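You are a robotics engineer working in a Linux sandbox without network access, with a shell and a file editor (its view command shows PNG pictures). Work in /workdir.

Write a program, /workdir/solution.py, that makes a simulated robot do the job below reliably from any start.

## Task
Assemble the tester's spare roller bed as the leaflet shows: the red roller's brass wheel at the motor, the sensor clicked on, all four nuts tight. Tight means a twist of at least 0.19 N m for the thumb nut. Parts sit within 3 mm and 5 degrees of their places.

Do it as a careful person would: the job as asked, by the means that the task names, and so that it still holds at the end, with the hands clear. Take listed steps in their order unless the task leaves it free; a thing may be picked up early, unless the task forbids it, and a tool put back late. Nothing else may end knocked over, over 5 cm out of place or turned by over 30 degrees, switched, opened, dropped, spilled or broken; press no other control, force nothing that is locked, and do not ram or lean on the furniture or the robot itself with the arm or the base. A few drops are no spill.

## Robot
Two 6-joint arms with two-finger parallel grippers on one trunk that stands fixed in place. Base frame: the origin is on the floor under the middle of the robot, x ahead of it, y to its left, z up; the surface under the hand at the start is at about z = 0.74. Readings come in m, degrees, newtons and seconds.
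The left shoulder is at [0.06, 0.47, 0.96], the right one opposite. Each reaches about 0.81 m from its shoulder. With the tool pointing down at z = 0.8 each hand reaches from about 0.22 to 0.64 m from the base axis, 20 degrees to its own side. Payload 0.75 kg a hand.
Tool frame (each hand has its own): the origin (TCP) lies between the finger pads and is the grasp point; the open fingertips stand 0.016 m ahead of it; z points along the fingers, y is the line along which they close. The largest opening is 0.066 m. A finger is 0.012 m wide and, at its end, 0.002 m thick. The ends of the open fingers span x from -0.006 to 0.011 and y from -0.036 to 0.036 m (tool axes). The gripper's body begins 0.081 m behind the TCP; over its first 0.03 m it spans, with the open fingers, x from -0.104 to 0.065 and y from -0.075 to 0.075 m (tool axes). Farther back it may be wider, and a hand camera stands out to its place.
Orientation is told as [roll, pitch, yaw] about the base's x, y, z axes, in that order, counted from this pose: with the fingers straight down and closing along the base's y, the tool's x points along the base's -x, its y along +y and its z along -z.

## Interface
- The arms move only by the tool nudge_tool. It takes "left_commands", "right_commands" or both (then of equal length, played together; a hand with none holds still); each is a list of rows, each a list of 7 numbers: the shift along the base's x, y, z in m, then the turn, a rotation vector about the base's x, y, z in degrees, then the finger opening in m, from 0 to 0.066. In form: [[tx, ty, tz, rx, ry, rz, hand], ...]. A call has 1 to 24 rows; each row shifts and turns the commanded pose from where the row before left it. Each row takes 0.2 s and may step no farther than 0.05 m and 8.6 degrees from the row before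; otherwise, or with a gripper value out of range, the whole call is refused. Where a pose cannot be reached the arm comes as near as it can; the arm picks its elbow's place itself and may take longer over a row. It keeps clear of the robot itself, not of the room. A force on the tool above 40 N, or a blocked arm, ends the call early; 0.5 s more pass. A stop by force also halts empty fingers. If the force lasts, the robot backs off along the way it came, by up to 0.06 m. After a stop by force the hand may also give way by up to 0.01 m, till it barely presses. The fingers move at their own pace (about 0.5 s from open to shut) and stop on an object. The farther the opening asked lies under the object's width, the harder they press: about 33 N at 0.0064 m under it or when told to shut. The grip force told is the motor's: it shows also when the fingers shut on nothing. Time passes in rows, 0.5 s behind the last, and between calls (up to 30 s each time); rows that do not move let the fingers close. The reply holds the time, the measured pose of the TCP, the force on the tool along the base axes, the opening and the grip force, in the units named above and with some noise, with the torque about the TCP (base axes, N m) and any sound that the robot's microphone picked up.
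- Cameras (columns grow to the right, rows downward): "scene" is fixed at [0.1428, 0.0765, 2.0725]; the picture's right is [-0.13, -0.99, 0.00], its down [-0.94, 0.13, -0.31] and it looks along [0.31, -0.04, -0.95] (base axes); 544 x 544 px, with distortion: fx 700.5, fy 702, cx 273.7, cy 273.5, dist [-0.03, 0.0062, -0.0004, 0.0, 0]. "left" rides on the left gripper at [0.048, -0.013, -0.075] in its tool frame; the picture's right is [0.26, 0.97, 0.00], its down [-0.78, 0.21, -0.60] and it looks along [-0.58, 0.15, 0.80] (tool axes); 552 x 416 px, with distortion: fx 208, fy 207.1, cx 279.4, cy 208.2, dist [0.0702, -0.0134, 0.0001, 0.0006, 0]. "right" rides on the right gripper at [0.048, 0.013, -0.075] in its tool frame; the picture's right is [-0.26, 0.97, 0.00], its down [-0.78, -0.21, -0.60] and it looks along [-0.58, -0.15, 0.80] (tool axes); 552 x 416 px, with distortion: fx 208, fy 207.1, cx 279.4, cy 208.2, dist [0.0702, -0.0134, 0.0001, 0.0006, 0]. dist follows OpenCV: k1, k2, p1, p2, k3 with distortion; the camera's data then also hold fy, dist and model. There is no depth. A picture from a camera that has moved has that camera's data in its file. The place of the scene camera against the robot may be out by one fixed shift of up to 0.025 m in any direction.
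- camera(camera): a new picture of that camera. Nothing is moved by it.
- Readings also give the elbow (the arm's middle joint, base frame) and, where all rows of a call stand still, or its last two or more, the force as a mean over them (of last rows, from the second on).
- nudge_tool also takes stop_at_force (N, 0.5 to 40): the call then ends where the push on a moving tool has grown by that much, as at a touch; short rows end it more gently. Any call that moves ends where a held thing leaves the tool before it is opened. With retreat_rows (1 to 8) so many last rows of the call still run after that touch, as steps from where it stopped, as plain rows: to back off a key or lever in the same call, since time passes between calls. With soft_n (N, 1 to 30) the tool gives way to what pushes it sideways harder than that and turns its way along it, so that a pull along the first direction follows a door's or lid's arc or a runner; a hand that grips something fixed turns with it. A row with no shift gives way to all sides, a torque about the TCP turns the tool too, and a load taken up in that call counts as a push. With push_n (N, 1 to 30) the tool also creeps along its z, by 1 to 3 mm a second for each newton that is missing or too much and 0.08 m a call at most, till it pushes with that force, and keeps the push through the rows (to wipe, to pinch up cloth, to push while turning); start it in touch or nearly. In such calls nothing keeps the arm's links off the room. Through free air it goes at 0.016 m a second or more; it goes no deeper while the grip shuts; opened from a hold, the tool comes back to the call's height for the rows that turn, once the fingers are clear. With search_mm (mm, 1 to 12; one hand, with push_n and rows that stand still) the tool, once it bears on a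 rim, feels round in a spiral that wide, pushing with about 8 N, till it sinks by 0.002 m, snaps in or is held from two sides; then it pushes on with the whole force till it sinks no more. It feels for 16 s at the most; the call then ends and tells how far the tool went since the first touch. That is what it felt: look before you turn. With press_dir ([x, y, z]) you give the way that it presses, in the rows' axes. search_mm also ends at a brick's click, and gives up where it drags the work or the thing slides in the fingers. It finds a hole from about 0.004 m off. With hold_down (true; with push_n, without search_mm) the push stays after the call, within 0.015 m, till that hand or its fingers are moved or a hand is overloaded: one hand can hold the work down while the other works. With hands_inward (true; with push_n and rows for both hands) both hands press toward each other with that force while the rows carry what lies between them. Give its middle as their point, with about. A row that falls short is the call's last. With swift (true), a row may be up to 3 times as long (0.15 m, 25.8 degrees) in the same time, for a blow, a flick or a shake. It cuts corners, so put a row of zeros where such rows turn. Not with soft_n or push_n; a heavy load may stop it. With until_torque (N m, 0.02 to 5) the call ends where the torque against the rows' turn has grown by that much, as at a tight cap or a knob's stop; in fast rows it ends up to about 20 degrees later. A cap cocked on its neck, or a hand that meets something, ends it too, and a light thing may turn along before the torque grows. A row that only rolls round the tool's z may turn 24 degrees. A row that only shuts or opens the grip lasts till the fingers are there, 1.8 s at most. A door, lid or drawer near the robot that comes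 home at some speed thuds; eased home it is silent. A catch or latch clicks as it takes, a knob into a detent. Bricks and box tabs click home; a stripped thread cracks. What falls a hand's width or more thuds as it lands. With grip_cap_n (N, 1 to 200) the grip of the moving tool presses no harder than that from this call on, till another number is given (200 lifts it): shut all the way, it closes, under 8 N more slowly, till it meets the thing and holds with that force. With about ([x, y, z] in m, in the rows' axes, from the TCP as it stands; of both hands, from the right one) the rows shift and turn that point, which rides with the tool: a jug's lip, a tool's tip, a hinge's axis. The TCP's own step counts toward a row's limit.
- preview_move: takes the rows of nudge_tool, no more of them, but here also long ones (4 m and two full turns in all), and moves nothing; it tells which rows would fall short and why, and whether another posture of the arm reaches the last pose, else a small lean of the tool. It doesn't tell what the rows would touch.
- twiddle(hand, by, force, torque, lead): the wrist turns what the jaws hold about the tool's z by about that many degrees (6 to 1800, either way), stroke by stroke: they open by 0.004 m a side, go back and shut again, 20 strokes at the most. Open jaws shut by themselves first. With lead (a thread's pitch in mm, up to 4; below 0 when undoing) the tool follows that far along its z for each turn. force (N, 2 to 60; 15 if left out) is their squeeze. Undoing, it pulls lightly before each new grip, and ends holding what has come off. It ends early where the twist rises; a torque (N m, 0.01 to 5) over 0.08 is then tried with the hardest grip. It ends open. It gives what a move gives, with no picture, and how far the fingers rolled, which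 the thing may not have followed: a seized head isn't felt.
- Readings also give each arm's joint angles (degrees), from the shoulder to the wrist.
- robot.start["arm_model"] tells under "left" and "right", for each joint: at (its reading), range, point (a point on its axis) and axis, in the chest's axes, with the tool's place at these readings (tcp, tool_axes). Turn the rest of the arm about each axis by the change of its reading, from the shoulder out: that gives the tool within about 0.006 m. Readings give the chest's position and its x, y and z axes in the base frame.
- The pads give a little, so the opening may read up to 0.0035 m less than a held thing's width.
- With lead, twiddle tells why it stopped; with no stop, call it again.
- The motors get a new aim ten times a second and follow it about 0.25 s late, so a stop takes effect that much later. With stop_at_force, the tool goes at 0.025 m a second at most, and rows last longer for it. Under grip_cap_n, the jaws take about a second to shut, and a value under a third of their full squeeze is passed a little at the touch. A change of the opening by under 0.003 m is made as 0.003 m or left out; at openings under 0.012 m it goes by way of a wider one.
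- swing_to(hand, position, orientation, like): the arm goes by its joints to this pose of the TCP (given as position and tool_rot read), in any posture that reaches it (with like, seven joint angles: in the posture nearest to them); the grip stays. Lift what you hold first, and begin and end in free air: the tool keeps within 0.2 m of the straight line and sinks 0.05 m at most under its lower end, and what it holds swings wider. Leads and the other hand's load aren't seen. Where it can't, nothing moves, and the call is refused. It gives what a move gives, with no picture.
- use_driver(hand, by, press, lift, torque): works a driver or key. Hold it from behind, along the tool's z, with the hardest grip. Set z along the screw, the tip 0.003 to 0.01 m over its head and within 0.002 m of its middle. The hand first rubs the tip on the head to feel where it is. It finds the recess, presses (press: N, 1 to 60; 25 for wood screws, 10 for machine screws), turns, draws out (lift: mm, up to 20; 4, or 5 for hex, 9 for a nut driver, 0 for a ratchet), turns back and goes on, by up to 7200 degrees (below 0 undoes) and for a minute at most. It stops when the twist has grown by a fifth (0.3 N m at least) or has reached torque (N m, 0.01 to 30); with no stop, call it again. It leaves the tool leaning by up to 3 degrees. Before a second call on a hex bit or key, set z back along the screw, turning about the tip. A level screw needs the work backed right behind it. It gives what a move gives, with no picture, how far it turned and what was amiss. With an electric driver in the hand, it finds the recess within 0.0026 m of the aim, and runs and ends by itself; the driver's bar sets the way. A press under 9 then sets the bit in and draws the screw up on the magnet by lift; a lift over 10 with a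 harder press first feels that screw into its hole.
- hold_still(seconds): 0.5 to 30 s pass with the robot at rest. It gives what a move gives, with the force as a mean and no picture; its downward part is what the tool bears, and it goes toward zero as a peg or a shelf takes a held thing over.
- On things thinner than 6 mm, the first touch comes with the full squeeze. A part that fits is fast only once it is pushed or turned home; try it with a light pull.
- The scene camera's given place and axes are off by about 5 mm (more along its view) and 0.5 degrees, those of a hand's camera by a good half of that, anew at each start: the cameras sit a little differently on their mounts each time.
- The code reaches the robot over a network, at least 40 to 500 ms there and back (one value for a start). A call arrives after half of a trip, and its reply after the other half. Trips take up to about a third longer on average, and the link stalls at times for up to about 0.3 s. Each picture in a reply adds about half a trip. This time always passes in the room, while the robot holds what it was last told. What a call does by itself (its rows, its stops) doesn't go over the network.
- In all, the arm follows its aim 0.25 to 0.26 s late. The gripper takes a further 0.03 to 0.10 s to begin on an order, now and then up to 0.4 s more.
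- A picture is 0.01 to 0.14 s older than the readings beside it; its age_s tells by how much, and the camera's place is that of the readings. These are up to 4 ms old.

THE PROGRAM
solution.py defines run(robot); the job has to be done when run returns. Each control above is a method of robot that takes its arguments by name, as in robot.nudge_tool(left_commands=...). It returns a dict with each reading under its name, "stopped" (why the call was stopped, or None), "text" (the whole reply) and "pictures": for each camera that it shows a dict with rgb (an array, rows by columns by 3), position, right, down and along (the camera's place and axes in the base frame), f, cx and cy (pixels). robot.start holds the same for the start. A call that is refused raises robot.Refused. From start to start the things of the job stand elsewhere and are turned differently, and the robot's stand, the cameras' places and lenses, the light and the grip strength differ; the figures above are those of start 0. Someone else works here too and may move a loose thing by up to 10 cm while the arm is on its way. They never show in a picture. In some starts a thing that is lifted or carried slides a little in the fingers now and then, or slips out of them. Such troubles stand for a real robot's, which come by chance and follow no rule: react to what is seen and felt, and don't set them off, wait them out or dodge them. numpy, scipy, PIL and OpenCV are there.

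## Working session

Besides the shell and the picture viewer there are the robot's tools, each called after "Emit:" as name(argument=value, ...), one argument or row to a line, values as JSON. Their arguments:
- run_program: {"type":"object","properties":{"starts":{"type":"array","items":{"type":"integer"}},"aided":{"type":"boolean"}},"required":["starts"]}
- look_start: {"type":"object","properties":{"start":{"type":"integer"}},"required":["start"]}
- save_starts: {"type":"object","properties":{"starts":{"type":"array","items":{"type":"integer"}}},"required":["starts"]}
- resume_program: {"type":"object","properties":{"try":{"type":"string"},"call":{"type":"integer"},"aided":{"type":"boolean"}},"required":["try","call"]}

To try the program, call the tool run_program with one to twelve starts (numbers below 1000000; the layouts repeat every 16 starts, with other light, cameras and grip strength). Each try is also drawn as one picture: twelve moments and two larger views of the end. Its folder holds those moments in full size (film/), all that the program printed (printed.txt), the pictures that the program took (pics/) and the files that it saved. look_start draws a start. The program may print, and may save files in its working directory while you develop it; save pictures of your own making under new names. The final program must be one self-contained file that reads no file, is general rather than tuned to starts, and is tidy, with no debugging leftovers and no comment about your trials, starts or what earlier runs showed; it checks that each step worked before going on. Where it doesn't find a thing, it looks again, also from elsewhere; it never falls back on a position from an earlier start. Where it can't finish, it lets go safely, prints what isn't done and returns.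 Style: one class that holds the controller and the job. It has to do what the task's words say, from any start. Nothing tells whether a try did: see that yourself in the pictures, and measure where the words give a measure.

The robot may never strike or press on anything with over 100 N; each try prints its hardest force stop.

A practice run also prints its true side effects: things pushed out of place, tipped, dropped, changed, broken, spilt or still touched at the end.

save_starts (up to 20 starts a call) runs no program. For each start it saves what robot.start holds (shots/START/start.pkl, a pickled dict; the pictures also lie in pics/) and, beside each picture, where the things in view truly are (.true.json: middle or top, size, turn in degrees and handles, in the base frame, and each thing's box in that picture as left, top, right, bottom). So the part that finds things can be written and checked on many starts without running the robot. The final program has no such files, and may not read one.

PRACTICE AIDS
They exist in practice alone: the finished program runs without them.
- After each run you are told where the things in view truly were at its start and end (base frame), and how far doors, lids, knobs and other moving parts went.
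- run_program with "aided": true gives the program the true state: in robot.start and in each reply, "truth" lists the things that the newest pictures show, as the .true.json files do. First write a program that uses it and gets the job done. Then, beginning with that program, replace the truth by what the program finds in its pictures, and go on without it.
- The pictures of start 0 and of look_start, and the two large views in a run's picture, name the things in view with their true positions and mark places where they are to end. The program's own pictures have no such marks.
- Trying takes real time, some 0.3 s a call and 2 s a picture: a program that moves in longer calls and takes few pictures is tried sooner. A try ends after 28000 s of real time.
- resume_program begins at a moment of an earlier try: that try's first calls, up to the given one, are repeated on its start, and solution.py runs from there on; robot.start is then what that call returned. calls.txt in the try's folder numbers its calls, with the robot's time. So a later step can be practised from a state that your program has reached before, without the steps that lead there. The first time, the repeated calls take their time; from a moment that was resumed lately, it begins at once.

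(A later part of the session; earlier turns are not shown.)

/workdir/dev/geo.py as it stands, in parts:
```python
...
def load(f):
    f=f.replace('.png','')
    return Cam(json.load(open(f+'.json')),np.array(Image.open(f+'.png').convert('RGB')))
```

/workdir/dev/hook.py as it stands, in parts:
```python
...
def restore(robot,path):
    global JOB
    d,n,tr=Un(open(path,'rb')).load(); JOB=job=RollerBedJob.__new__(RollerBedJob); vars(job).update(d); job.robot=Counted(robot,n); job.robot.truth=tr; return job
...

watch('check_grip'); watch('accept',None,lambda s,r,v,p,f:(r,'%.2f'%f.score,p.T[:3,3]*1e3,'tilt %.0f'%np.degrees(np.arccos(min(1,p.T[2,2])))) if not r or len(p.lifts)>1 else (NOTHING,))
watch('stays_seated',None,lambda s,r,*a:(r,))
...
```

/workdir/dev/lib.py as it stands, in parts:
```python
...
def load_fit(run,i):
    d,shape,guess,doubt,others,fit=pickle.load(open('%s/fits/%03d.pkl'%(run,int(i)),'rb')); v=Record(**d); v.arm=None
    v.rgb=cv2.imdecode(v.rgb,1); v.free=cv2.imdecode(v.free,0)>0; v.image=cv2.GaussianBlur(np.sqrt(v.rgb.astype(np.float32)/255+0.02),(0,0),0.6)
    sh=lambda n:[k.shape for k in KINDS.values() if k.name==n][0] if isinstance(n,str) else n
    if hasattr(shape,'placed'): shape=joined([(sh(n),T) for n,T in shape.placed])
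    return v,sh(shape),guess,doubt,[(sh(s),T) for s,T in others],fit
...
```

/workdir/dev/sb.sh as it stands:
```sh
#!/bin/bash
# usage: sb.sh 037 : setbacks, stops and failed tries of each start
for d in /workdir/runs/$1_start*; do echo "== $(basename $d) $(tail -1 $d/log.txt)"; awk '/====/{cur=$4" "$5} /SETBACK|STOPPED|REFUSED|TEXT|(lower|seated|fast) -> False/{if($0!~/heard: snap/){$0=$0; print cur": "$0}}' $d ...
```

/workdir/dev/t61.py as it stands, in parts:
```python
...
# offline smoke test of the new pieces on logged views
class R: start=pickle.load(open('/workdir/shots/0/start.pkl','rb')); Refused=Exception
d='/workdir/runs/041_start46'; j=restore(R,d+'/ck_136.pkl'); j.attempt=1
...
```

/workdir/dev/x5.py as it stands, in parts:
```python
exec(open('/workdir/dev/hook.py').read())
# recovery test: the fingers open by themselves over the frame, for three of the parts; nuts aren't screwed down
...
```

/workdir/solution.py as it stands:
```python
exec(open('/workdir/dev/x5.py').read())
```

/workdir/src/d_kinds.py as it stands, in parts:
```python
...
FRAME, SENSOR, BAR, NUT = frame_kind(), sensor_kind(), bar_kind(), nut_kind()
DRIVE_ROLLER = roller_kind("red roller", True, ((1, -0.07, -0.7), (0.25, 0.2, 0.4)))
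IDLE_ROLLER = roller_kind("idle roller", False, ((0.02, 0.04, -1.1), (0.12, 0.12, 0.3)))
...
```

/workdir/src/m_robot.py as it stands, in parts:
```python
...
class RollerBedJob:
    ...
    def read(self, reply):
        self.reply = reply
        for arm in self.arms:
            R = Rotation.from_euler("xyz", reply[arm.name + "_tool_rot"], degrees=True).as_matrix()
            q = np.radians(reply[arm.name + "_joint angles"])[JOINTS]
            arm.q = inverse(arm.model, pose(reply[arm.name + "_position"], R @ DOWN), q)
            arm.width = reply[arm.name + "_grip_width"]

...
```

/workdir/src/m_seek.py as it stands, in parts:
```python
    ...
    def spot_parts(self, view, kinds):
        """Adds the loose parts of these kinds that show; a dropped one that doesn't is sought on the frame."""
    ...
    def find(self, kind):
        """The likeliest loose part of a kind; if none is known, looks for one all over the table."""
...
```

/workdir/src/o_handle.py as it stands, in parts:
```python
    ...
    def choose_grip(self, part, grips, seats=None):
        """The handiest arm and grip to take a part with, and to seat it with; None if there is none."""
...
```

View /workdir/pics/a.png

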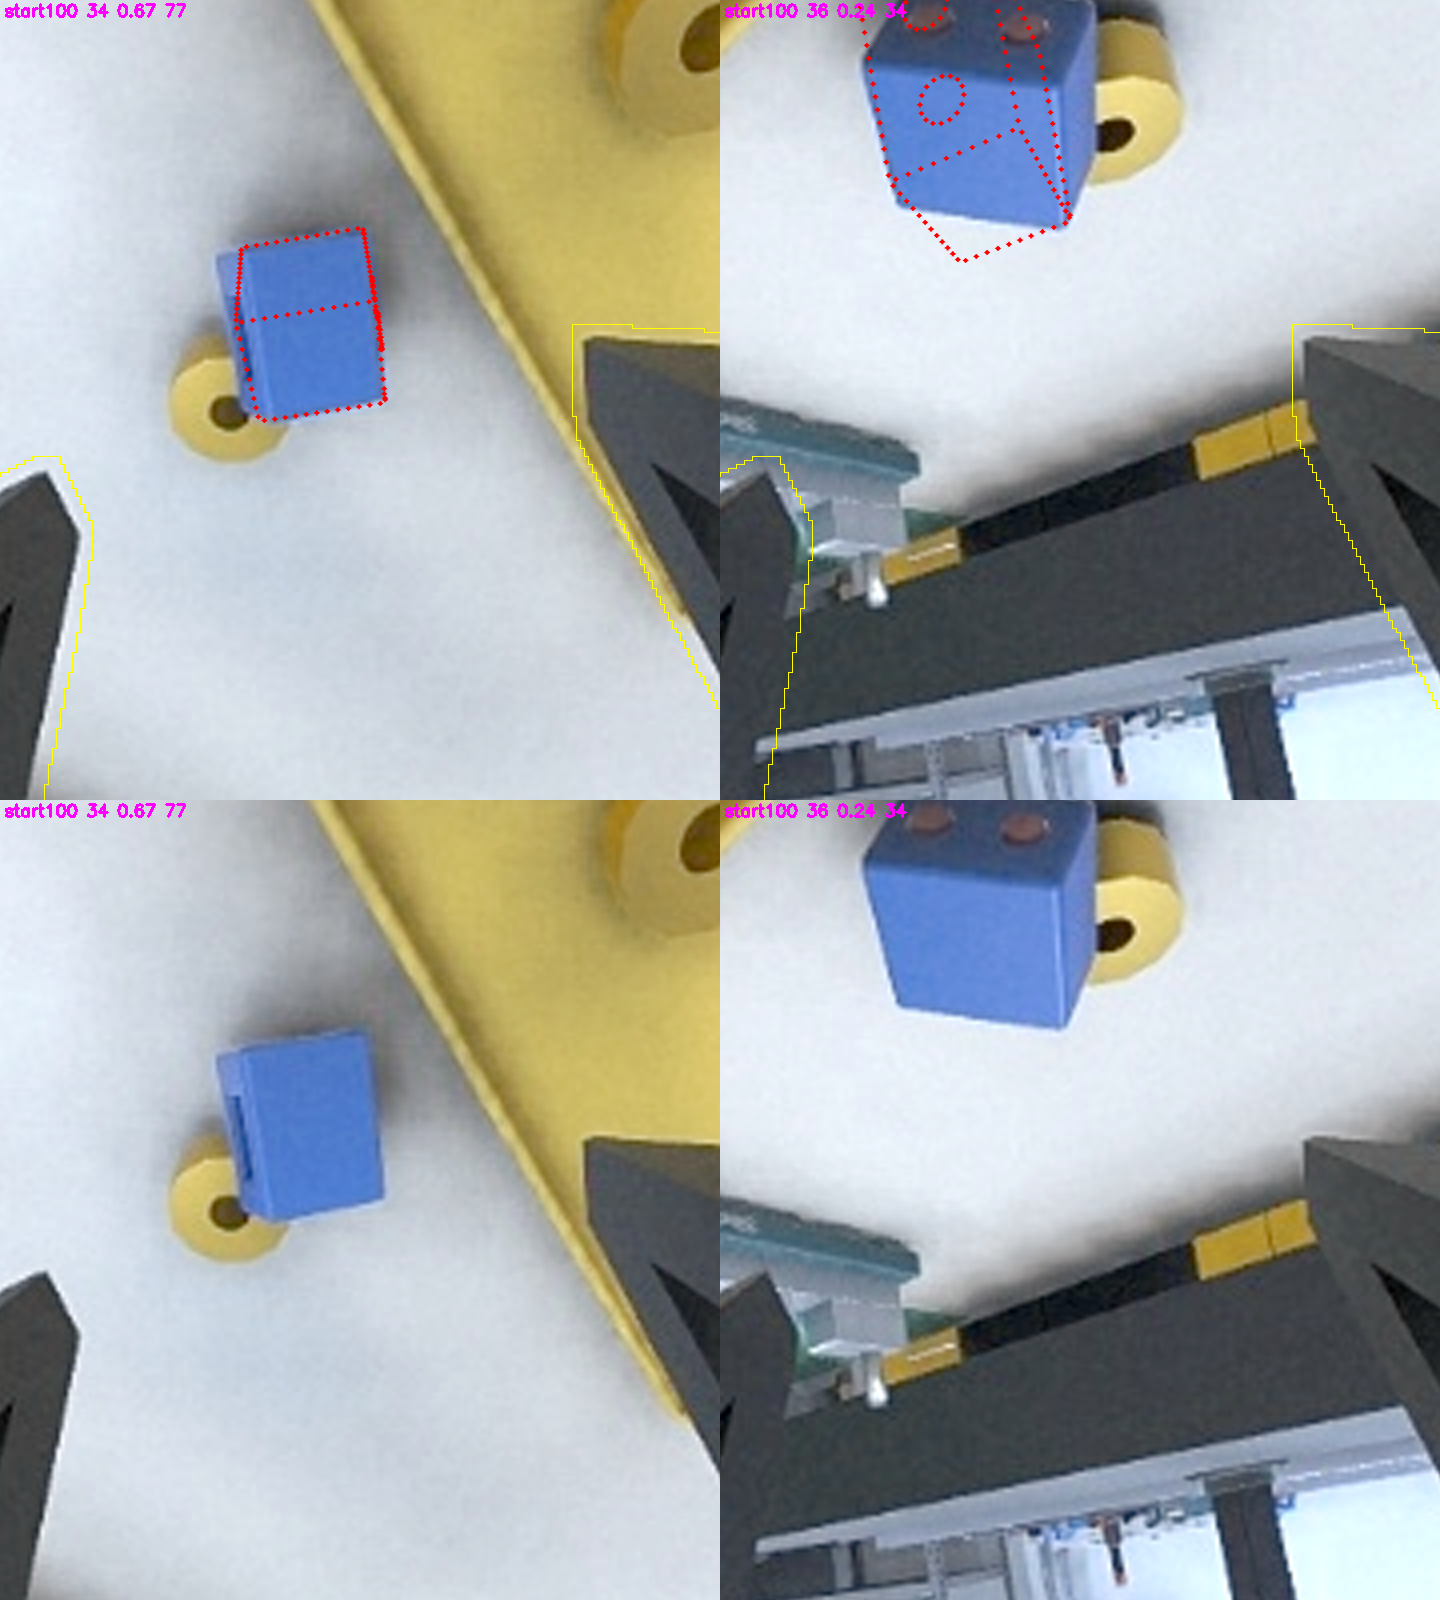

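```bash
cd /workdir; sed -i "s/watch('accept',None,lambda s,r,v,p,f:/watch('accept',None,lambda s,r,v,p,f,*a:/" dev/hook.py; cp -r src dev/src_ctx10a; echo "exec(open('/workdir/dev/hook.py').read())" > solution.py; cd /tmp/w; python3 - <<'E'
exec(open('/workdir/dev/hook.py').read())
class R: start=pickle.load(open('/workdir/shots/0/start.pkl','rb')); Refused=Exception
d='/workdir/runs/042_start98'; import glob
print(sorted(int(f.split('_')[-1][:-4]) for f in glob.glob(d+'/ck_*'))[:8])
j=restore(R,d+'/ck_93.pkl'); j.dropped={'red roller'}; j.misses=[(DRIVE_ROLLER,np.array([.5,.2,.74]))]
v,*_=load_fit(d,33); j.parts=[]; t=time.time(); j.spot_parts(v,(SENSOR,DRIVE_ROLLER,IDLE_ROLLER,BAR,NUT)); print(time.time()-t,[(p.kind.name,p.on_frame,round(p.merit,2)) for p in j.parts])
p=j.find(DRIVE_ROLLER); print(j.choose_grip(p,p.kind.rough_grips) is not None)
E
python3 -m pyflakes <(cat /workdir/src/*.py) 2>&1 | head
```

```text
[24, 50, 71, 87, 93, 116, 131, 137]
5.557243824005127 [('red roller', np.True_, np.float64(1.53)), ('idle roller', np.False_, np.float64(1.42)), ('idle roller', np.False_, np.float64(1.41)), ('idle roller', np.False_, np.float64(1.33)), ('clamp bar', np.False_, np.float64(1.81)), ('clamp bar', np.False_, np.float64(1.78)), ('thumb nut', np.False_, np.float64(1.92)), ('thumb nut', np.False_, np.float64(1.78)), ('thumb nut', np.False_, np.float64(1.69)), ('thumb nut', np.False_, np.float64(1.51))]
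True
python3.13: No module named pyflakes
```

Emit:
run_program(
  starts=[109,110,111,112,113,114,115,116,119,121,122,124],
  aided=true,
)

```text
start 109: the program ran to its end; ended at 1519 s after 734 calls; force stops 0; side effects: none; picture: runs/043_start109/film.png
truly, at the start (base frame, m): roller bed frame middle [0.489, -0.004, 0.77], turned -94.0 degrees; drive roller middle [0.556, 0.26, 0.759], turned -89.0 degrees; idle roller middle [0.546, 0.356, 0.759], turned -89.0 degrees; idle roller middle [0.547, 0.308, 0.759], turned -89.0 degrees; idle roller middle [0.549, 0.212, 0.759], turned -89.0 degrees; clamp bar middle [0.415, -0.436, 0.748], turned 177.0 degrees; clamp bar middle [0.619, -0.367, 0.757], turned -125.0 degrees; speed sensor middle [0.475, -0.385, 0.756], turned -94.0 degrees; thumb nut middle [0.465, -0.183, 0.751], turned 90.0 degrees; thumb nut middle [0.443, -0.235, 0.751], turned 90.0 degrees; thumb nut middle [0.485, -0.323, 0.751], turned 10.0 degrees; thumb nut middle [0.443, -0.339, 0.751], turned 90.0 degrees; roller tray middle [0.548, 0.283, 0.748], turned -89.0 degrees; clamp tray middle [0.51, -0.285, 0.746], turned -90.0 degrees
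truly, at the end (base frame, m): roller bed frame middle [0.349, -0.002, 0.77], turned -90.0 degrees; drive roller middle [0.34, 0.065, 0.772], turned -90.0 degrees; idle roller middle [0.33, 0.032, 0.772], turned -90.0 degrees; idle roller middle [0.329, -0.035, 0.772], turned -90.0 degrees; idle roller middle [0.33, -0.068, 0.772], turned -90.0 degrees; clamp bar middle [0.269, -0.001, 0.786], turned -90.0 degrees; clamp bar middle [0.393, -0.001, 0.786], turned -90.0 degrees; speed sensor middle [0.331, -0.002, 0.765], turned -90.0 degrees; thumb nut middle [0.27, 0.096, 0.799], turned -179.0 degrees; thumb nut middle [0.27, -0.1, 0.799], turned 163.0 degrees; thumb nut middle [0.392, -0.1, 0.799], turned 64.0 degrees; thumb nut middle [0.392, 0.096, 0.799], turned 118.0 degrees; playmat middle [0.486, 0.512, 0.76], its own corners [[0.415, 0.606, 0.745], [0.433, 0.428, 0.746], [0.558, 0.417, 0.778], [0.546, 0.606, 0.745]], 29% lying open; mat tray middle [0.485, 0.515, 0.757], turned -90.0 degrees; red plug middle [0.295, 0.732, 0.746], turned 0.0 degrees; yellow plug middle [0.195, 0.727, 0.746], turned 0.0 degrees
The roller bed is assembled.

start 110: the program ran to its end; ended at 1270 s after 670 calls; force stops 0; side effects: none; picture: runs/043_start110/film.png
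truly, at the start (base frame, m): roller bed frame middle [0.459, -0.049, 0.77], turned -7.0 degrees; drive roller middle [0.55, 0.204, 0.759], turned -80.0 degrees; idle roller middle [0.525, 0.298, 0.759], turned -80.0 degrees; idle roller middle [0.534, 0.25, 0.759], turned -80.0 degrees; idle roller middle [0.55, 0.156, 0.759], turned -80.0 degrees; clamp bar middle [0.527, -0.367, 0.758], turned 79.0 degrees; clamp bar middle [0.606, -0.388, 0.758], turned 78.0 degrees; speed sensor middle [0.455, -0.435, 0.756], turned -90.0 degrees; thumb nut middle [0.465, -0.233, 0.751], turned 90.0 degrees; thumb nut middle [0.443, -0.285, 0.751], turned 90.0 degrees; thumb nut middle [0.428, -0.328, 0.751], turned 90.0 degrees; thumb nut middle [0.386, -0.398, 0.747], turned 30.0 degrees; roller tray middle [0.538, 0.226, 0.748], turned -80.0 degrees; clamp tray middle [0.51, -0.335, 0.746], turned -90.0 degrees
truly, at the end (base frame, m): roller bed frame middle [0.356, -0.008, 0.77], turned -4.0 degrees; drive roller middle [0.289, -0.013, 0.772], turned -4.0 degrees; idle roller middle [0.388, -0.029, 0.772], turned 176.0 degrees; idle roller middle [0.322, -0.025, 0.772], turned 177.0 degrees; idle roller middle [0.422, -0.032, 0.772], turned 176.0 degrees; clamp bar middle [0.358, 0.034, 0.786], turned -4.0 degrees; clamp bar middle [0.351, -0.088, 0.786], turned -4.0 degrees; speed sensor middle [0.355, -0.027, 0.765], turned -4.0 degrees; thumb nut middle [0.261, 0.041, 0.799], turned 174.0 degrees; thumb nut middle [0.449, -0.094, 0.799], turned 147.0 degrees; thumb nut middle [0.457, 0.028, 0.807], turned 144.0 degrees; thumb nut middle [0.253, -0.081, 0.799], turned 132.0 degrees; playmat middle [0.486, 0.462, 0.76], its own corners [[0.415, 0.556, 0.745],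 [0.432, 0.379, 0.746], [0.558, 0.367, 0.778], [0.546, 0.556, 0.745]], 29% lying open; mat tray middle [0.485, 0.465, 0.757], turned -90.0 degrees; clamp tray middle [0.51, -0.335, 0.746], turned -90.0 degrees; roller tray middle [0.538, 0.226, 0.748], turned -80.0 degrees
Stopped: the nut is out of reach. Not done: thumb nut

start 111: the program ran to its end; ended at 1396 s after 705 calls; force stops 0; side effects: none; picture: runs/043_start111/film.png
truly, at the start (base frame, m): roller bed frame middle [0.466, -0.052, 0.77], turned 86.0 degrees; drive roller middle [0.569, 0.203, 0.759], turned -98.0 degrees; idle roller middle [0.575, 0.299, 0.759], turned -98.0 degrees; idle roller middle [0.568, 0.251, 0.759], turned -98.0 degrees; idle roller middle [0.555, 0.156, 0.759], turned -98.0 degrees; clamp bar middle [0.58, -0.335, 0.758], turned -90.0 degrees; clamp bar middle [0.675, -0.229, 0.748], turned -92.0 degrees; speed sensor middle [0.525, -0.441, 0.756], turned 116.0 degrees; thumb nut middle [0.515, -0.233, 0.751], turned 90.0 degrees; thumb nut middle [0.493, -0.285, 0.751], turned 90.0 degrees; thumb nut middle [0.539, -0.323, 0.751], turned -146.0 degrees; thumb nut middle [0.357, -0.366, 0.747], turned 138.0 degrees; clamp tray middle [0.56, -0.335, 0.746], turned -90.0 degrees; roller tray middle [0.565, 0.226, 0.748], turned -98.0 degrees
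truly, at the end (base frame, m): roller bed frame middle [0.313, -0.006, 0.77], turned 91.0 degrees; drive roller middle [0.324, -0.073, 0.772], turned 91.0 degrees; idle roller middle [0.331, 0.061, 0.772], turned -89.0 degrees; idle roller middle [0.33, 0.027, 0.772], turned -89.0 degrees; idle roller middle [0.332, -0.039, 0.772], turned -89.0 degrees; clamp bar middle [0.27, -0.007, 0.786], turned -89.0 degrees; clamp bar middle [0.393, -0.006, 0.786], turned -89.0 degrees; speed sensor middle [0.331, -0.006, 0.765], turned 91.0 degrees; thumb nut middle [0.393, -0.103, 0.799], turned 147.0 degrees; thumb nut middle [0.271, -0.105, 0.799], turned 167.0 degrees; thumb nut middle [0.269, 0.091, 0.799], turned -49.0 degrees; thumb nut middle [0.391, 0.093, 0.799], turned -97.0 degrees; yellow plug middle [0.245, 0.678, 0.746], turned 0.0 degrees; red plug middle [0.345, 0.683, 0.746], turned 0.0 degrees; playmat middle [0.536, 0.462, 0.76], its own corners [[0.465, 0.556, 0.745], [0.482, 0.379, 0.746], [0.608, 0.367, 0.778], [0.596, 0.556, 0.745]], 29% lying open; mat tray middle [0.535, 0.465, 0.757], turned -90.0 degrees
The roller bed is assembled.

start 112: the program ran to its end; ended at 1370 s after 689 calls; force stops 0; side effects: none; picture: runs/043_start112/film.png
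truly, at the start (base frame, m): roller bed frame middle [0.536, 0.031, 0.77], turned -90.0 degrees; drive roller middle [0.612, 0.284, 0.759], turned -83.0 degrees; idle roller middle [0.593, 0.378, 0.759], turned -83.0 degrees; idle roller middle [0.599, 0.331, 0.759], turned -83.0 degrees; idle roller middle [0.61, 0.235, 0.759], turned -83.0 degrees; clamp bar middle [0.58, -0.235, 0.758], turned -90.0 degrees; clamp bar middle [0.661, -0.219, 0.758], turned 108.0 degrees; speed sensor middle [0.479, -0.35, 0.756], turned -95.0 degrees; thumb nut middle [0.515, -0.133, 0.751], turned 90.0 degrees; thumb nut middle [0.493, -0.185, 0.751], turned 90.0 degrees; thumb nut middle [0.436, -0.257, 0.747], turned -140.0 degrees; thumb nut middle [0.493, -0.289, 0.751], turned 90.0 degrees; clamp tray middle [0.56, -0.235, 0.746], turned -90.0 degrees; roller tray middle [0.602, 0.306, 0.748], turned -83.0 degrees
truly, at the end (base frame, m): roller bed frame middle [0.344, 0.022, 0.77], turned -90.0 degrees; drive roller middle [0.334, 0.089, 0.772], turned -90.0 degrees; idle roller middle [0.325, -0.011, 0.772], turned -90.0 degrees; idle roller middle [0.326, 0.055, 0.772], turned -90.0 degrees; idle roller middle [0.326, -0.045, 0.772], turned -90.0 degrees; clamp bar middle [0.388, 0.022, 0.786], turned -90.0 degrees; clamp bar middle [0.265, 0.023, 0.786], turned 90.0 degrees; speed sensor middle [0.326, 0.022, 0.765], turned -90.0 degrees; thumb nut middle [0.387, -0.076, 0.799], turned 131.0 degrees; thumb nut middle [0.265, -0.076, 0.799], turned 168.0 degrees; thumb nut middle [0.265, 0.12, 0.799], turned -44.0 degrees; thumb nut middle [0.387, 0.12, 0.799], turned 25.0 degrees; playmat middle [0.536, 0.562, 0.76], its own corners [[0.465, 0.656, 0.745],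 [0.483, 0.478, 0.746], [0.608, 0.467, 0.778], [0.596, 0.656, 0.745]], 29% lying open; mat tray middle [0.535, 0.565, 0.757], turned -90.0 degrees; yellow plug middle [0.245, 0.777, 0.746], turned 0.0 degrees; red plug middle [0.345, 0.782, 0.746], turned 0.0 degrees
The roller bed is assembled.

start 113: the program ran to its end; ended at 1317 s after 688 calls; force stops 0; side effects: none; picture: runs/043_start113/film.png
truly, at the start (base frame, m): roller bed frame middle [0.515, -0.01, 0.77], turned -171.0 degrees; drive roller middle [0.529, 0.25, 0.759], turned -77.0 degrees; idle roller middle [0.5, 0.342, 0.759], turned -77.0 degrees; idle roller middle [0.511, 0.295, 0.759], turned -77.0 degrees; idle roller middle [0.533, 0.202, 0.759], turned -77.0 degrees; clamp bar middle [0.53, -0.285, 0.758], turned -90.0 degrees; clamp bar middle [0.58, -0.285, 0.758], turned -90.0 degrees; speed sensor middle [0.455, -0.385, 0.756], turned -90.0 degrees; thumb nut middle [0.465, -0.183, 0.751], turned 90.0 degrees; thumb nut middle [0.443, -0.235, 0.751], turned 90.0 degrees; thumb nut middle [0.465, -0.287, 0.751], turned 90.0 degrees; thumb nut middle [0.392, -0.339, 0.747], turned 19.0 degrees; clamp tray middle [0.51, -0.285, 0.746], turned -90.0 degrees; roller tray middle [0.517, 0.271, 0.748], turned -77.0 degrees
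truly, at the end (base frame, m): roller bed frame middle [0.366, -0.027, 0.77], turned 180.0 degrees; drive roller middle [0.433, -0.016, 0.772], turned 180.0 degrees; idle roller middle [0.399, -0.009, 0.772], turned 180.0 degrees; idle roller middle [0.299, -0.008, 0.772], turned 179.0 degrees; idle roller middle [0.333, -0.009, 0.772], turned 180.0 degrees; clamp bar middle [0.365, -0.07, 0.786], turned 180.0 degrees; clamp bar middle [0.367, 0.053, 0.786], turned 180.0 degrees; speed sensor middle [0.366, -0.009, 0.765], turned 0.0 degrees; thumb nut middle [0.464, -0.07, 0.799], turned 147.0 degrees; thumb nut middle [0.269, 0.053, 0.799], turned 175.0 degrees; thumb nut middle [0.465, 0.052, 0.799], turned -171.0 degrees; thumb nut middle [0.268, -0.069, 0.799], turned 71.0 degrees; playmat middle [0.486, 0.512, 0.76], its own corners [[0.415, 0.606, 0.745], [0.433, 0.428, 0.746], [0.558, 0.417, 0.778], [0.546, 0.606, 0.745]], 29% lying open; mat tray middle [0.485, 0.515, 0.757], turned -90.0 degrees; red plug middle [0.295, 0.732, 0.746], turned 0.0 degrees; yellow plug middle [0.195, 0.727, 0.746], turned 0.0 degrees
The roller bed is assembled.

start 114: the program ran to its end; ended at 1194 s after 641 calls; force stops 0; side effects: none; picture: runs/043_start114/film.png
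truly, at the start (base frame, m): roller bed frame middle [0.43, 0.048, 0.77], turned -103.0 degrees; drive roller middle [0.549, 0.302, 0.759], turned -82.0 degrees; idle roller middle [0.528, 0.396, 0.759], turned -82.0 degrees; idle roller middle [0.535, 0.349, 0.759], turned -82.0 degrees; idle roller middle [0.548, 0.254, 0.759], turned -82.0 degrees; clamp bar middle [0.53, -0.235, 0.758], turned -90.0 degrees; clamp bar middle [0.58, -0.235, 0.758], turned -90.0 degrees; speed sensor middle [0.455, -0.335, 0.756], turned -90.0 degrees; thumb nut middle [0.465, -0.133, 0.751], turned 90.0 degrees; thumb nut middle [0.443, -0.185, 0.751], turned 90.0 degrees; thumb nut middle [0.467, -0.268, 0.751], turned 48.0 degrees; thumb nut middle [0.303, -0.337, 0.747], turned -54.0 degrees; clamp tray middle [0.51, -0.235, 0.746], turned -90.0 degrees; roller tray middle [0.538, 0.324, 0.748], turned -82.0 degrees
truly, at the end (base frame, m): roller bed frame middle [0.344, 0.03, 0.77], turned -89.0 degrees; drive roller middle [0.332, 0.096, 0.772], turned -89.0 degrees; idle roller middle [0.327, -0.004, 0.772], turned -89.0 degrees; idle roller middle [0.326, 0.062, 0.772], turned -89.0 degrees; idle roller middle [0.327, -0.038, 0.772], turned -89.0 degrees; clamp bar middle [0.387, 0.031, 0.786], turned -89.0 degrees; clamp bar middle [0.264, 0.029, 0.786], turned -89.0 degrees; speed sensor middle [0.326, 0.029, 0.765], turned -89.0 degrees; thumb nut middle [0.389, -0.067, 0.799], turned 129.0 degrees; thumb nut middle [0.267, -0.07, 0.799], turned 171.0 degrees; thumb nut middle [0.385, 0.129, 0.799], turned 81.0 degrees; thumb nut middle [0.263, 0.126, 0.799], turned -41.0 degrees; playmat middle [0.486, 0.562, 0.76], its own corners [[0.415, 0.656, 0.745],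 [0.433, 0.478, 0.746], [0.558, 0.467, 0.778], [0.546, 0.656, 0.745]], 29% lying open; mat tray middle [0.485, 0.565, 0.757], turned -90.0 degrees; roller tray middle [0.538, 0.324, 0.748], turned -82.0 degrees; red plug middle [0.295, 0.782, 0.746], turned 0.0 degrees
The roller bed is assembled.

start 115: the program ran to its end; ended at 1501 s after 690 calls; force stops 0; side effects: none; picture: runs/043_start115/film.png
truly, at the start (base frame, m): roller bed frame middle [0.502, 0.001, 0.77], turned -78.0 degrees; drive roller middle [0.564, 0.252, 0.759], turned -96.0 degrees; idle roller middle [0.567, 0.349, 0.759], turned -96.0 degrees; idle roller middle [0.562, 0.301, 0.759], turned -96.0 degrees; idle roller middle [0.551, 0.206, 0.759], turned -96.0 degrees; clamp bar middle [0.58, -0.285, 0.758], turned -90.0 degrees; clamp bar middle [0.659, -0.161, 0.758], turned -98.0 degrees; speed sensor middle [0.505, -0.385, 0.756], turned -90.0 degrees; thumb nut middle [0.515, -0.183, 0.751], turned 90.0 degrees; thumb nut middle [0.493, -0.235, 0.751], turned 90.0 degrees; thumb nut middle [0.335, -0.296, 0.747], turned -155.0 degrees; thumb nut middle [0.437, -0.327, 0.747], turned 3.0 degrees; roller tray middle [0.559, 0.276, 0.748], turned -96.0 degrees
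truly, at the end (base frame, m): roller bed frame middle [0.352, -0.006, 0.77], turned -90.0 degrees; drive roller middle [0.341, 0.061, 0.772], turned -90.0 degrees; idle roller middle [0.332, 0.027, 0.772], turned -90.0 degrees; idle roller middle [0.333, -0.039, 0.772], turned -90.0 degrees; idle roller middle [0.334, -0.073, 0.772], turned -90.0 degrees; clamp bar middle [0.395, -0.005, 0.786], turned -90.0 degrees; clamp bar middle [0.272, -0.007, 0.786], turned 90.0 degrees; speed sensor middle [0.333, -0.006, 0.765], turned -90.0 degrees; thumb nut middle [0.273, -0.104, 0.799], turned 162.0 degrees; thumb nut middle [0.395, -0.104, 0.799], turned 153.0 degrees; thumb nut middle [0.394, 0.092, 0.799], turned -174.0 degrees; thumb nut middle [0.272, 0.092, 0.799], turned 97.0 degrees; playmat middle [0.536, 0.512, 0.76], its own corners [[0.465, 0.606, 0.745], [0.483, 0.428, 0.746], [0.608, 0.417, 0.778], [0.596, 0.606, 0.745]], 29% lying open; mat tray middle [0.535, 0.515, 0.757], turned -90.0 degrees; yellow plug middle [0.245, 0.727, 0.746], turned 0.0 degrees; red plug middle [0.345, 0.732, 0.746], turned 0.0 degrees
The roller bed is assembled.

start 116: the program ran to its end; ended at 1683 s after 721 calls; force stops 0; side effects: none; picture: runs/043_start116/film.png
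truly, at the start (base frame, m): roller bed frame middle [0.573, 0.027, 0.77], turned 5.0 degrees; drive roller middle [0.568, 0.295, 0.759], turned -87.0 degrees; idle roller middle [0.556, 0.39, 0.759], turned -87.0 degrees; idle roller middle [0.558, 0.342, 0.759], turned -87.0 degrees; idle roller middle [0.562, 0.247, 0.759], turned -87.0 degrees; clamp bar middle [0.522, -0.264, 0.758], turned -89.0 degrees; clamp bar middle [0.625, -0.26, 0.756], turned -112.0 degrees; speed sensor middle [0.348, -0.315, 0.752], turned -136.0 degrees; thumb nut middle [0.465, -0.133, 0.751], turned 90.0 degrees; thumb nut middle [0.443, -0.185, 0.751], turned 90.0 degrees; thumb nut middle [0.451, -0.226, 0.751], turned 167.0 degrees; thumb nut middle [0.353, -0.232, 0.747], turned -62.0 degrees; clamp tray middle [0.51, -0.235, 0.746], turned -90.0 degrees
truly, at the end (base frame, m): roller bed frame middle [0.36, 0.011, 0.77], turned -1.0 degrees; drive roller middle [0.292, 0.001, 0.772], turned -1.0 degrees; idle roller middle [0.326, -0.006, 0.772], turned 179.0 degrees; idle roller middle [0.393, -0.008, 0.772], turned 179.0 degrees; idle roller middle [0.426, -0.009, 0.772], turned 179.0 degrees; clamp bar middle [0.361, 0.053, 0.786], turned 179.0 degrees; clamp bar middle [0.359, -0.069, 0.786], turned -1.0 degrees; speed sensor middle [0.36, -0.008, 0.765], turned 179.0 degrees; thumb nut middle [0.457, -0.07, 0.799], turned 125.0 degrees; thumb nut middle [0.458, 0.052, 0.799], turned 110.0 degrees; thumb nut middle [0.262, 0.055, 0.799], turned -129.0 degrees; thumb nut middle [0.261, -0.067, 0.799], turned -15.0 degrees; playmat middle [0.486, 0.562, 0.76], its own corners [[0.415, 0.656, 0.745], [0.433, 0.478, 0.746], [0.558, 0.467, 0.778], [0.546, 0.656,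 0.745]], 29% lying open; mat tray middle [0.485, 0.565, 0.757], turned -90.0 degrees; red plug middle [0.295, 0.782, 0.746], turned 0.0 degrees; roller tray middle [0.559, 0.317, 0.748], turned -87.0 degrees
The roller bed is assembled.

start 119: the program ran to its end; ended at 1204 s after 633 calls; force stops 0; side effects: none; picture: runs/043_start119/film.png
truly, at the start (base frame, m): roller bed frame middle [0.591, 0.05, 0.77], turned -102.0 degrees; drive roller middle [0.559, 0.309, 0.759], turned -90.0 degrees; idle roller middle [0.551, 0.405, 0.759], turned -90.0 degrees; idle roller middle [0.551, 0.357, 0.759], turned -90.0 degrees; idle roller middle [0.552, 0.261, 0.759], turned -90.0 degrees; clamp bar middle [0.58, -0.235, 0.758], turned -90.0 degrees; clamp bar middle [0.642, -0.3, 0.758], turned -99.0 degrees; speed sensor middle [0.505, -0.335, 0.756], turned -90.0 degrees; thumb nut middle [0.515, -0.133, 0.751], turned 90.0 degrees; thumb nut middle [0.493, -0.185, 0.751], turned 90.0 degrees; thumb nut middle [0.372, -0.249, 0.747], turned 130.0 degrees; thumb nut middle [0.31, -0.261, 0.747], turned 9.0 degrees; roller tray middle [0.551, 0.332, 0.748], turned -90.0 degrees; clamp tray middle [0.56, -0.235, 0.746], turned -90.0 degrees
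truly, at the end (base frame, m): roller bed frame middle [0.345, 0.032, 0.77], turned -89.0 degrees; drive roller middle [0.333, 0.098, 0.772], turned -89.0 degrees; idle roller middle [0.328, -0.036, 0.772], turned -89.0 degrees; idle roller middle [0.325, 0.064, 0.772], turned -89.0 degrees; idle roller middle [0.328, -0.002, 0.772], turned -89.0 degrees; clamp bar middle [0.388, 0.033, 0.786], turned -89.0 degrees; clamp bar middle [0.264, 0.03, 0.786], turned -89.0 degrees; speed sensor middle [0.326, 0.031, 0.765], turned -89.0 degrees; thumb nut middle [0.389, -0.065, 0.799], turned 139.0 degrees; thumb nut middle [0.267, -0.068, 0.799], turned 167.0 degrees; thumb nut middle [0.263, 0.128, 0.799], turned -125.0 degrees; thumb nut middle [0.385, 0.13, 0.799], turned -15.0 degrees; playmat middle [0.536, 0.562, 0.76], its own corners [[0.465, 0.656, 0.745], [0.483, 0.478, 0.746], [0.608, 0.467, 0.778], [0.596, 0.656, 0.745]], 29% lying open; mat tray middle [0.535, 0.565, 0.757], turned -90.0 degrees; roller tray middle [0.551, 0.332, 0.748], turned -90.0 degrees; yellow plug middle [0.245, 0.777, 0.746], turned 0.0 degrees
The roller bed is assembled.

start 121: the program ran to its end; ended at 1508 s after 688 calls; force stops 0; side effects: none; picture: runs/043_start121/film.png
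truly, at the start (base frame, m): roller bed frame middle [0.572, -0.105, 0.77], turned -97.0 degrees; drive roller middle [0.522, 0.128, 0.759], turned -93.0 degrees; idle roller middle [0.518, 0.225, 0.759], turned -93.0 degrees; idle roller middle [0.516, 0.177, 0.759], turned -93.0 degrees; idle roller middle [0.512, 0.081, 0.759], turned -93.0 degrees; clamp bar middle [0.58, -0.385, 0.758], turned -90.0 degrees; clamp bar middle [0.654, -0.367, 0.755], turned 90.0 degrees; speed sensor middle [0.38, -0.456, 0.752], turned 153.0 degrees; thumb nut middle [0.515, -0.283, 0.751], turned 90.0 degrees; thumb nut middle [0.493, -0.335, 0.751], turned 90.0 degrees; thumb nut middle [0.437, -0.359, 0.747], turned -6.0 degrees; thumb nut middle [0.518, -0.485, 0.751], turned 159.0 degrees; roller tray middle [0.515, 0.152, 0.748], turned -93.0 degrees; clamp tray middle [0.56, -0.385, 0.746], turned -90.0 degrees
truly, at the end (base frame, m): roller bed frame middle [0.347, -0.079, 0.77], turned -91.0 degrees; drive roller middle [0.337, -0.012, 0.772], turned -91.0 degrees; idle roller middle [0.327, -0.146, 0.772], turned -91.0 degrees; idle roller middle [0.328, -0.046, 0.772], turned -91.0 degrees; idle roller middle [0.326, -0.112, 0.772], turned -91.0 degrees; clamp bar middle [0.39, -0.079, 0.786], turned -91.0 degrees; clamp bar middle [0.266, -0.078, 0.786], turned -91.0 degrees; speed sensor middle [0.328, -0.079, 0.765], turned 90.0 degrees; thumb nut middle [0.266, -0.176, 0.799], turned 167.0 degrees; thumb nut middle [0.39, 0.018, 0.799], turned 172.0 degrees; thumb nut middle [0.268, 0.02, 0.799], turned 67.0 degrees; thumb nut middle [0.388, -0.178, 0.799], turned -120.0 degrees; yellow plug middle [0.245, 0.627, 0.746], turned 0.0 degrees; red plug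 middle [0.345, 0.632, 0.746], turned 0.0 degrees; playmat middle [0.536, 0.412, 0.76], its own corners [[0.465, 0.506, 0.745], [0.483, 0.328, 0.746], [0.608, 0.317, 0.778], [0.596, 0.506, 0.745]], 29% lying open; mat tray middle [0.535, 0.415, 0.757], turned -90.0 degrees
The roller bed is assembled.

start 122: the program ran to its end; ended at 1589 s after 785 calls; force stops 1, the hardest at 40 N; side effects: none; picture: runs/043_start122/film.png
truly, at the start (base frame, m): roller bed frame middle [0.576, -0.051, 0.77], turned 17.0 degrees; drive roller middle [0.546, 0.184, 0.759], turned -93.0 degrees; idle roller middle [0.542, 0.28, 0.759], turned -93.0 degrees; idle roller middle [0.54, 0.232, 0.759], turned -93.0 degrees; idle roller middle [0.535, 0.136, 0.759], turned -93.0 degrees; clamp bar middle [0.577, -0.447, 0.758], turned -88.0 degrees; clamp bar middle [0.67, -0.345, 0.757], turned -72.0 degrees; speed sensor middle [0.375, -0.423, 0.752], turned 63.0 degrees; thumb nut middle [0.515, -0.233, 0.751], turned 90.0 degrees; thumb nut middle [0.493, -0.285, 0.751], turned 90.0 degrees; thumb nut middle [0.436, -0.352, 0.747], turned -28.0 degrees; thumb nut middle [0.471, -0.412, 0.751], turned 68.0 degrees; roller tray middle [0.539, 0.207, 0.748], turned -93.0 degrees
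truly, at the end (base frame, m): roller bed frame middle [0.356, -0.018, 0.77], turned 0.0 degrees; drive roller middle [0.289, -0.03, 0.772], turned 0.0 degrees; idle roller middle [0.422, -0.036, 0.772], turned 180.0 degrees; idle roller middle [0.323, -0.037, 0.772], turned 180.0 degrees; idle roller middle [0.389, -0.037, 0.772], turned 180.0 degrees; clamp bar middle [0.357, 0.025, 0.786], turned -1.0 degrees; clamp bar middle [0.356, -0.097, 0.786], turned -180.0 degrees; speed sensor middle [0.356, -0.036, 0.765], turned 180.0 degrees; thumb nut middle [0.453, -0.097, 0.799], turned 146.0 degrees; thumb nut middle [0.258, 0.025, 0.799], turned 180.0 degrees; thumb nut middle [0.257, -0.097, 0.799], turned 75.0 degrees; thumb nut middle [0.454, 0.025, 0.799], turned -67.0 degrees; yellow plug middle [0.245, 0.678, 0.746], turned 0.0 degrees; red plug middle [0.345, 0.683, 0.746], turned 0.0 degrees; playmat middle [0.536, 0.462, 0.76], its own corners [[0.465, 0.556, 0.745], [0.482, 0.379, 0.746], [0.608, 0.367, 0.778], [0.596, 0.556, 0.745]], 29% lying open; mat tray middle [0.535, 0.465, 0.757], turned -90.0 degrees
The roller bed is assembled.

start 124: the program ran to its end; ended at 1399 s after 729 calls; force stops 0; side effects: none; picture: runs/043_start124/film.png
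truly, at the start (base frame, m): roller bed frame middle [0.537, 0.038, 0.77], turned 10.0 degrees; drive roller middle [0.561, 0.272, 0.759], turned -93.0 degrees; idle roller middle [0.559, 0.368, 0.759], turned -93.0 degrees; idle roller middle [0.556, 0.321, 0.759], turned -93.0 degrees; idle roller middle [0.551, 0.225, 0.759], turned -93.0 degrees; clamp bar middle [0.517, -0.296, 0.758], turned -75.0 degrees; clamp bar middle [0.633, -0.231, 0.746], turned 87.0 degrees; speed sensor middle [0.307, -0.311, 0.752], turned 171.0 degrees; thumb nut middle [0.465, -0.133, 0.751], turned 90.0 degrees; thumb nut middle [0.443, -0.185, 0.751], turned 90.0 degrees; thumb nut middle [0.309, -0.236, 0.747], turned 48.0 degrees; thumb nut middle [0.362, -0.24, 0.747], turned 172.0 degrees; clamp tray middle [0.51, -0.235, 0.746], turned -90.0 degrees; roller tray middle [0.555, 0.296, 0.748], turned -93.0 degrees
truly, at the end (base frame, m): roller bed frame middle [0.366, 0.01, 0.77], turned -1.0 degrees; drive roller middle [0.298, 0.001, 0.772], turned -1.0 degrees; idle roller middle [0.432, -0.01, 0.772], turned 179.0 degrees; idle roller middle [0.399, -0.009, 0.772], turned 179.0 degrees; idle roller middle [0.333, -0.007, 0.772], turned 180.0 degrees; clamp bar middle [0.367, 0.053, 0.786], turned -1.0 degrees; clamp bar middle [0.366, -0.069, 0.786], turned 179.0 degrees; speed sensor middle [0.366, -0.008, 0.765], turned 180.0 degrees; thumb nut middle [0.267, -0.068, 0.799], turned 142.0 degrees; thumb nut middle [0.268, 0.054, 0.799], turned 158.0 degrees; thumb nut middle [0.464, 0.052, 0.799], turned 66.0 degrees; thumb nut middle [0.463, -0.07, 0.799], turned -132.0 degrees; playmat middle [0.486, 0.562, 0.76], its own corners [[0.415, 0.656, 0.745],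 [0.433, 0.478, 0.746], [0.558, 0.467, 0.778], [0.546, 0.656, 0.745]], 29% lying open; mat tray middle [0.485, 0.565, 0.757], turned -90.0 degrees; red plug middle [0.295, 0.782, 0.746], turned 0.0 degrees; roller tray middle [0.555, 0.296, 0.748], turned -93.0 degrees
The roller bed is assembled.
```

```bash
cd /workdir; H=12 dev/sb.sh 043; grep -h "best_spot\|bring_frame_near ->\|find_frame\|feel_frame" runs/043_start110/log.txt | cut -c1-130 | head -24; grep -h "bring_frame_near ->" runs/04[0-3]*/log.txt | awk '{print $NF}' | sort -g | tr '\n' ' '
```

```text
== 043_start109 END t1518 real 2774 cpu 184
idle roller: 122 lower -> False [ 1.9 -0.09 4.91 -0. -0.31 0.26]
clamp bar: 245 lower -> False [ 0.85 -1.13 7.16 0.02 -0.09 0.02]
clamp bar: 252 lower -> False [ 1.18 2.18 8.04 0.69 -0.6 -0.1 ]
== 043_start110 END t1270 real 2189 cpu 217
t1082 : 570 screw_down : the nut is out of reach
t1088 : 575 screw_down : the nut is out of reach
t1092 : 579 screw_down : the nut is out of reach
t1146 : 603 screw_down : the nut is out of reach
t1149 : 607 screw_down : the nut is out of reach
t1152 : 611 screw_down : the nut is out of reach
t1206 : 635 screw_down : the nut is out of reach
t1210 : 639 screw_down : the nut is out of reach
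t1213 : 643 screw_down : the nut is out of reach
t1266 : 667 screw_down : the nut is out of reach
== 043_start111 END t1396 real 2528 cpu 195
t73 : 48 STOPPED stopped in row 4 (right hand): the arm was blocked ['persist', 'bring_frame_near', 'pull_frame', 'send']
sensor [0.: 78 lower -> False [ 1.4 2.07 6.05 0.82 -0.69 -0.08]
sensor [0.: 82 lower -> False [-0.14 0.34 4.65 0.13 -0.15 0.01]
== 043_start112 END t1370 real 2401 cpu 181
clamp bar: 188 lower -> False [-1.11 0.19 6.66 0.21 0.08 -0.36]
clamp bar: 242 lower -> False [ 0.69 2.22 8.15 0.72 -0.33 -0.04]
clamp bar: 247 lower -> False [ 0.57 2.28 8.65 0.78 -0.23 -0.06]
thumb nut: 286 holds_fast -> False
== 043_start113 END t1317 real 2281 cpu 182
sensor [0.: 68 accept : the sensor isn't where it was seen
== 043_start114 END t1194 real 2156 cpu 168
== 043_start115 END t1501 real 2459 cpu 182
idle roller: 171 lower -> False [ 0.86 -1.51 9.85 -0.44 -0.12 0.02]
clamp bar: 238 accept : the clamp bar isn't where it was seen
thumb nut: 606 holds_fast -> False
== 043_start116 END t1682 real 2653 cpu 169
t65 : 47 STOPPED stopped in row 4 (left hand): the arm was blocked ['persist', 'bring_frame_near', 'pull_frame', 'send']
sensor [0.: 85 accept : the sensor isn't where it was seen
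== 043_start119 END t1204 real 2225 cpu 179
thumb nut: 254 holds_fast -> False
thumb nut: 344 STOPPED stopped in row 6 (right hand): the held thing left the tool ['fetch', 'pick', 'move', 'send']
thumb nut: 346 move : stopped in row 6 (right hand): the held thing left the tool 
== 043_start121 END t1508 real 2665 cpu 175
clamp bar: 198 lower -> False [ 2.5 3.07 8.93 0.79 -0.69 -0.02]
thumb nut: 511 holds_fast -> False
== 043_start122 END t1589 real 2639 cpu 194
clamp bar: 240 sight_part : the clamp bar has moved
clamp bar: 263 lower -> False [-0.05 3.17 8.35 0.57 -0.39 -0.34]
thumb nut: 404 holds_fast -> False
t1272 : 616 screw_down : the nut is out of reach
t1278 : 621 screw_down : the nut is out of reach
t1282 : 625 screw_down : the nut is out of reach
t1339 : 676 take_nut : the nut wasn't gripped
t1400 : 733 STOPPED stopped in row 4 (left hand): the force on the tool passed its limit at 40 N (the readings are from after the ['take_nut', 'settle
t1400 : 735 move : stopped in row 4 (left hand): the force on the tool passed its limit at 40 N  
== 043_start124 END t1398 real 2446 cpu 221
clamp bar: 243 accept : the clamp bar isn't where it was seen
clamp bar: 256 sight_part : the clamp bar has moved
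thumb nut: 487 accept : the thumb nut isn't where it was seen
thumb nut: 495 accept : the thumb nut isn't where it was seen
7   find_frame -> [ 0.44 -0.07 -0.13]
22   find_frame -> [ 0.46 -0.06 -0.12]
23   best_spot -> [ 0.46 -0.06 -0.12] [ 0.36 -0.01  0.  ] 152.7
36   feel_frame -> [451.  -58.4  -7.9] [ 17. -11.  -1.] [14. -7.  4.]
37   feel_frame -> [430.5 -48.5  -7.2] [ 22. -10.   0.] [20.  3. -9.]
38   feel_frame -> [405.6 -38.5  -5.5] [22. -6. -3.] [12. -6.  4.]
39   feel_frame -> [384.7 -30.8  -4.7] [26. -9. -3.] [15. -1.  0.]
40   feel_frame -> [363.4 -22.   -4.1] [ 22. -11.  -2.] [13.  3. -4.]
41   feel_frame -> [358.1 -19.4  -3.6] [17. -6.  0.] [10.  3. -7.]
42   feel_frame -> [357.7 -19.2  -3.6] [ 23. -10.   6.] [ 6. -9.  1.]
50   find_frame -> [ 0.36 -0.02 -0.06]
50   best_spot -> [ 0.36 -0.02 -0.06] [ 0.36 -0.01 -0.  ] 14.8
50   bring_frame_near -> [ 0.36 -0.02 -0.06] unhandy 29.6
574   find_frame -> [ 0.36 -0.02 -0.06]
578   find_frame -> [ 0.36 -0.02 -0.06]
586   find_frame -> [ 0.34 -0.03 -0.07]
602   find_frame -> [ 0.36 -0.02 -0.06]
606   find_frame -> [ 0.36 -0.02 -0.06]
610   find_frame -> [ 0.36 -0.02 -0.06]
618   find_frame -> [ 0.34 -0.03 -0.07]
634   find_frame -> [ 0.36 -0.02 -0.06]
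638   find_frame -> [ 0.36 -0.02 -0.06]
642   find_frame -> [ 0.36 -0.02 -0.06]
650   find_frame -> [ 0.34 -0.03 -0.07]
3.4 3.5 3.5 3.5 3.6 3.6 3.7 3.7 3.8 3.8 4.9 5.3 6.8 6.8 7.0 7.8 7.9 8.8 9.2 9.3 9.4 11.5 12.3 12.3 12.4 12.4 13.5 13.7 13.7 13.9 14.2 14.3 15.5 15.8 15.9 16.9 16.9 17.7 21.7 22.6 25.4 27.6 28.8 29.2 29.6 31.6 33.3 33.6 
```

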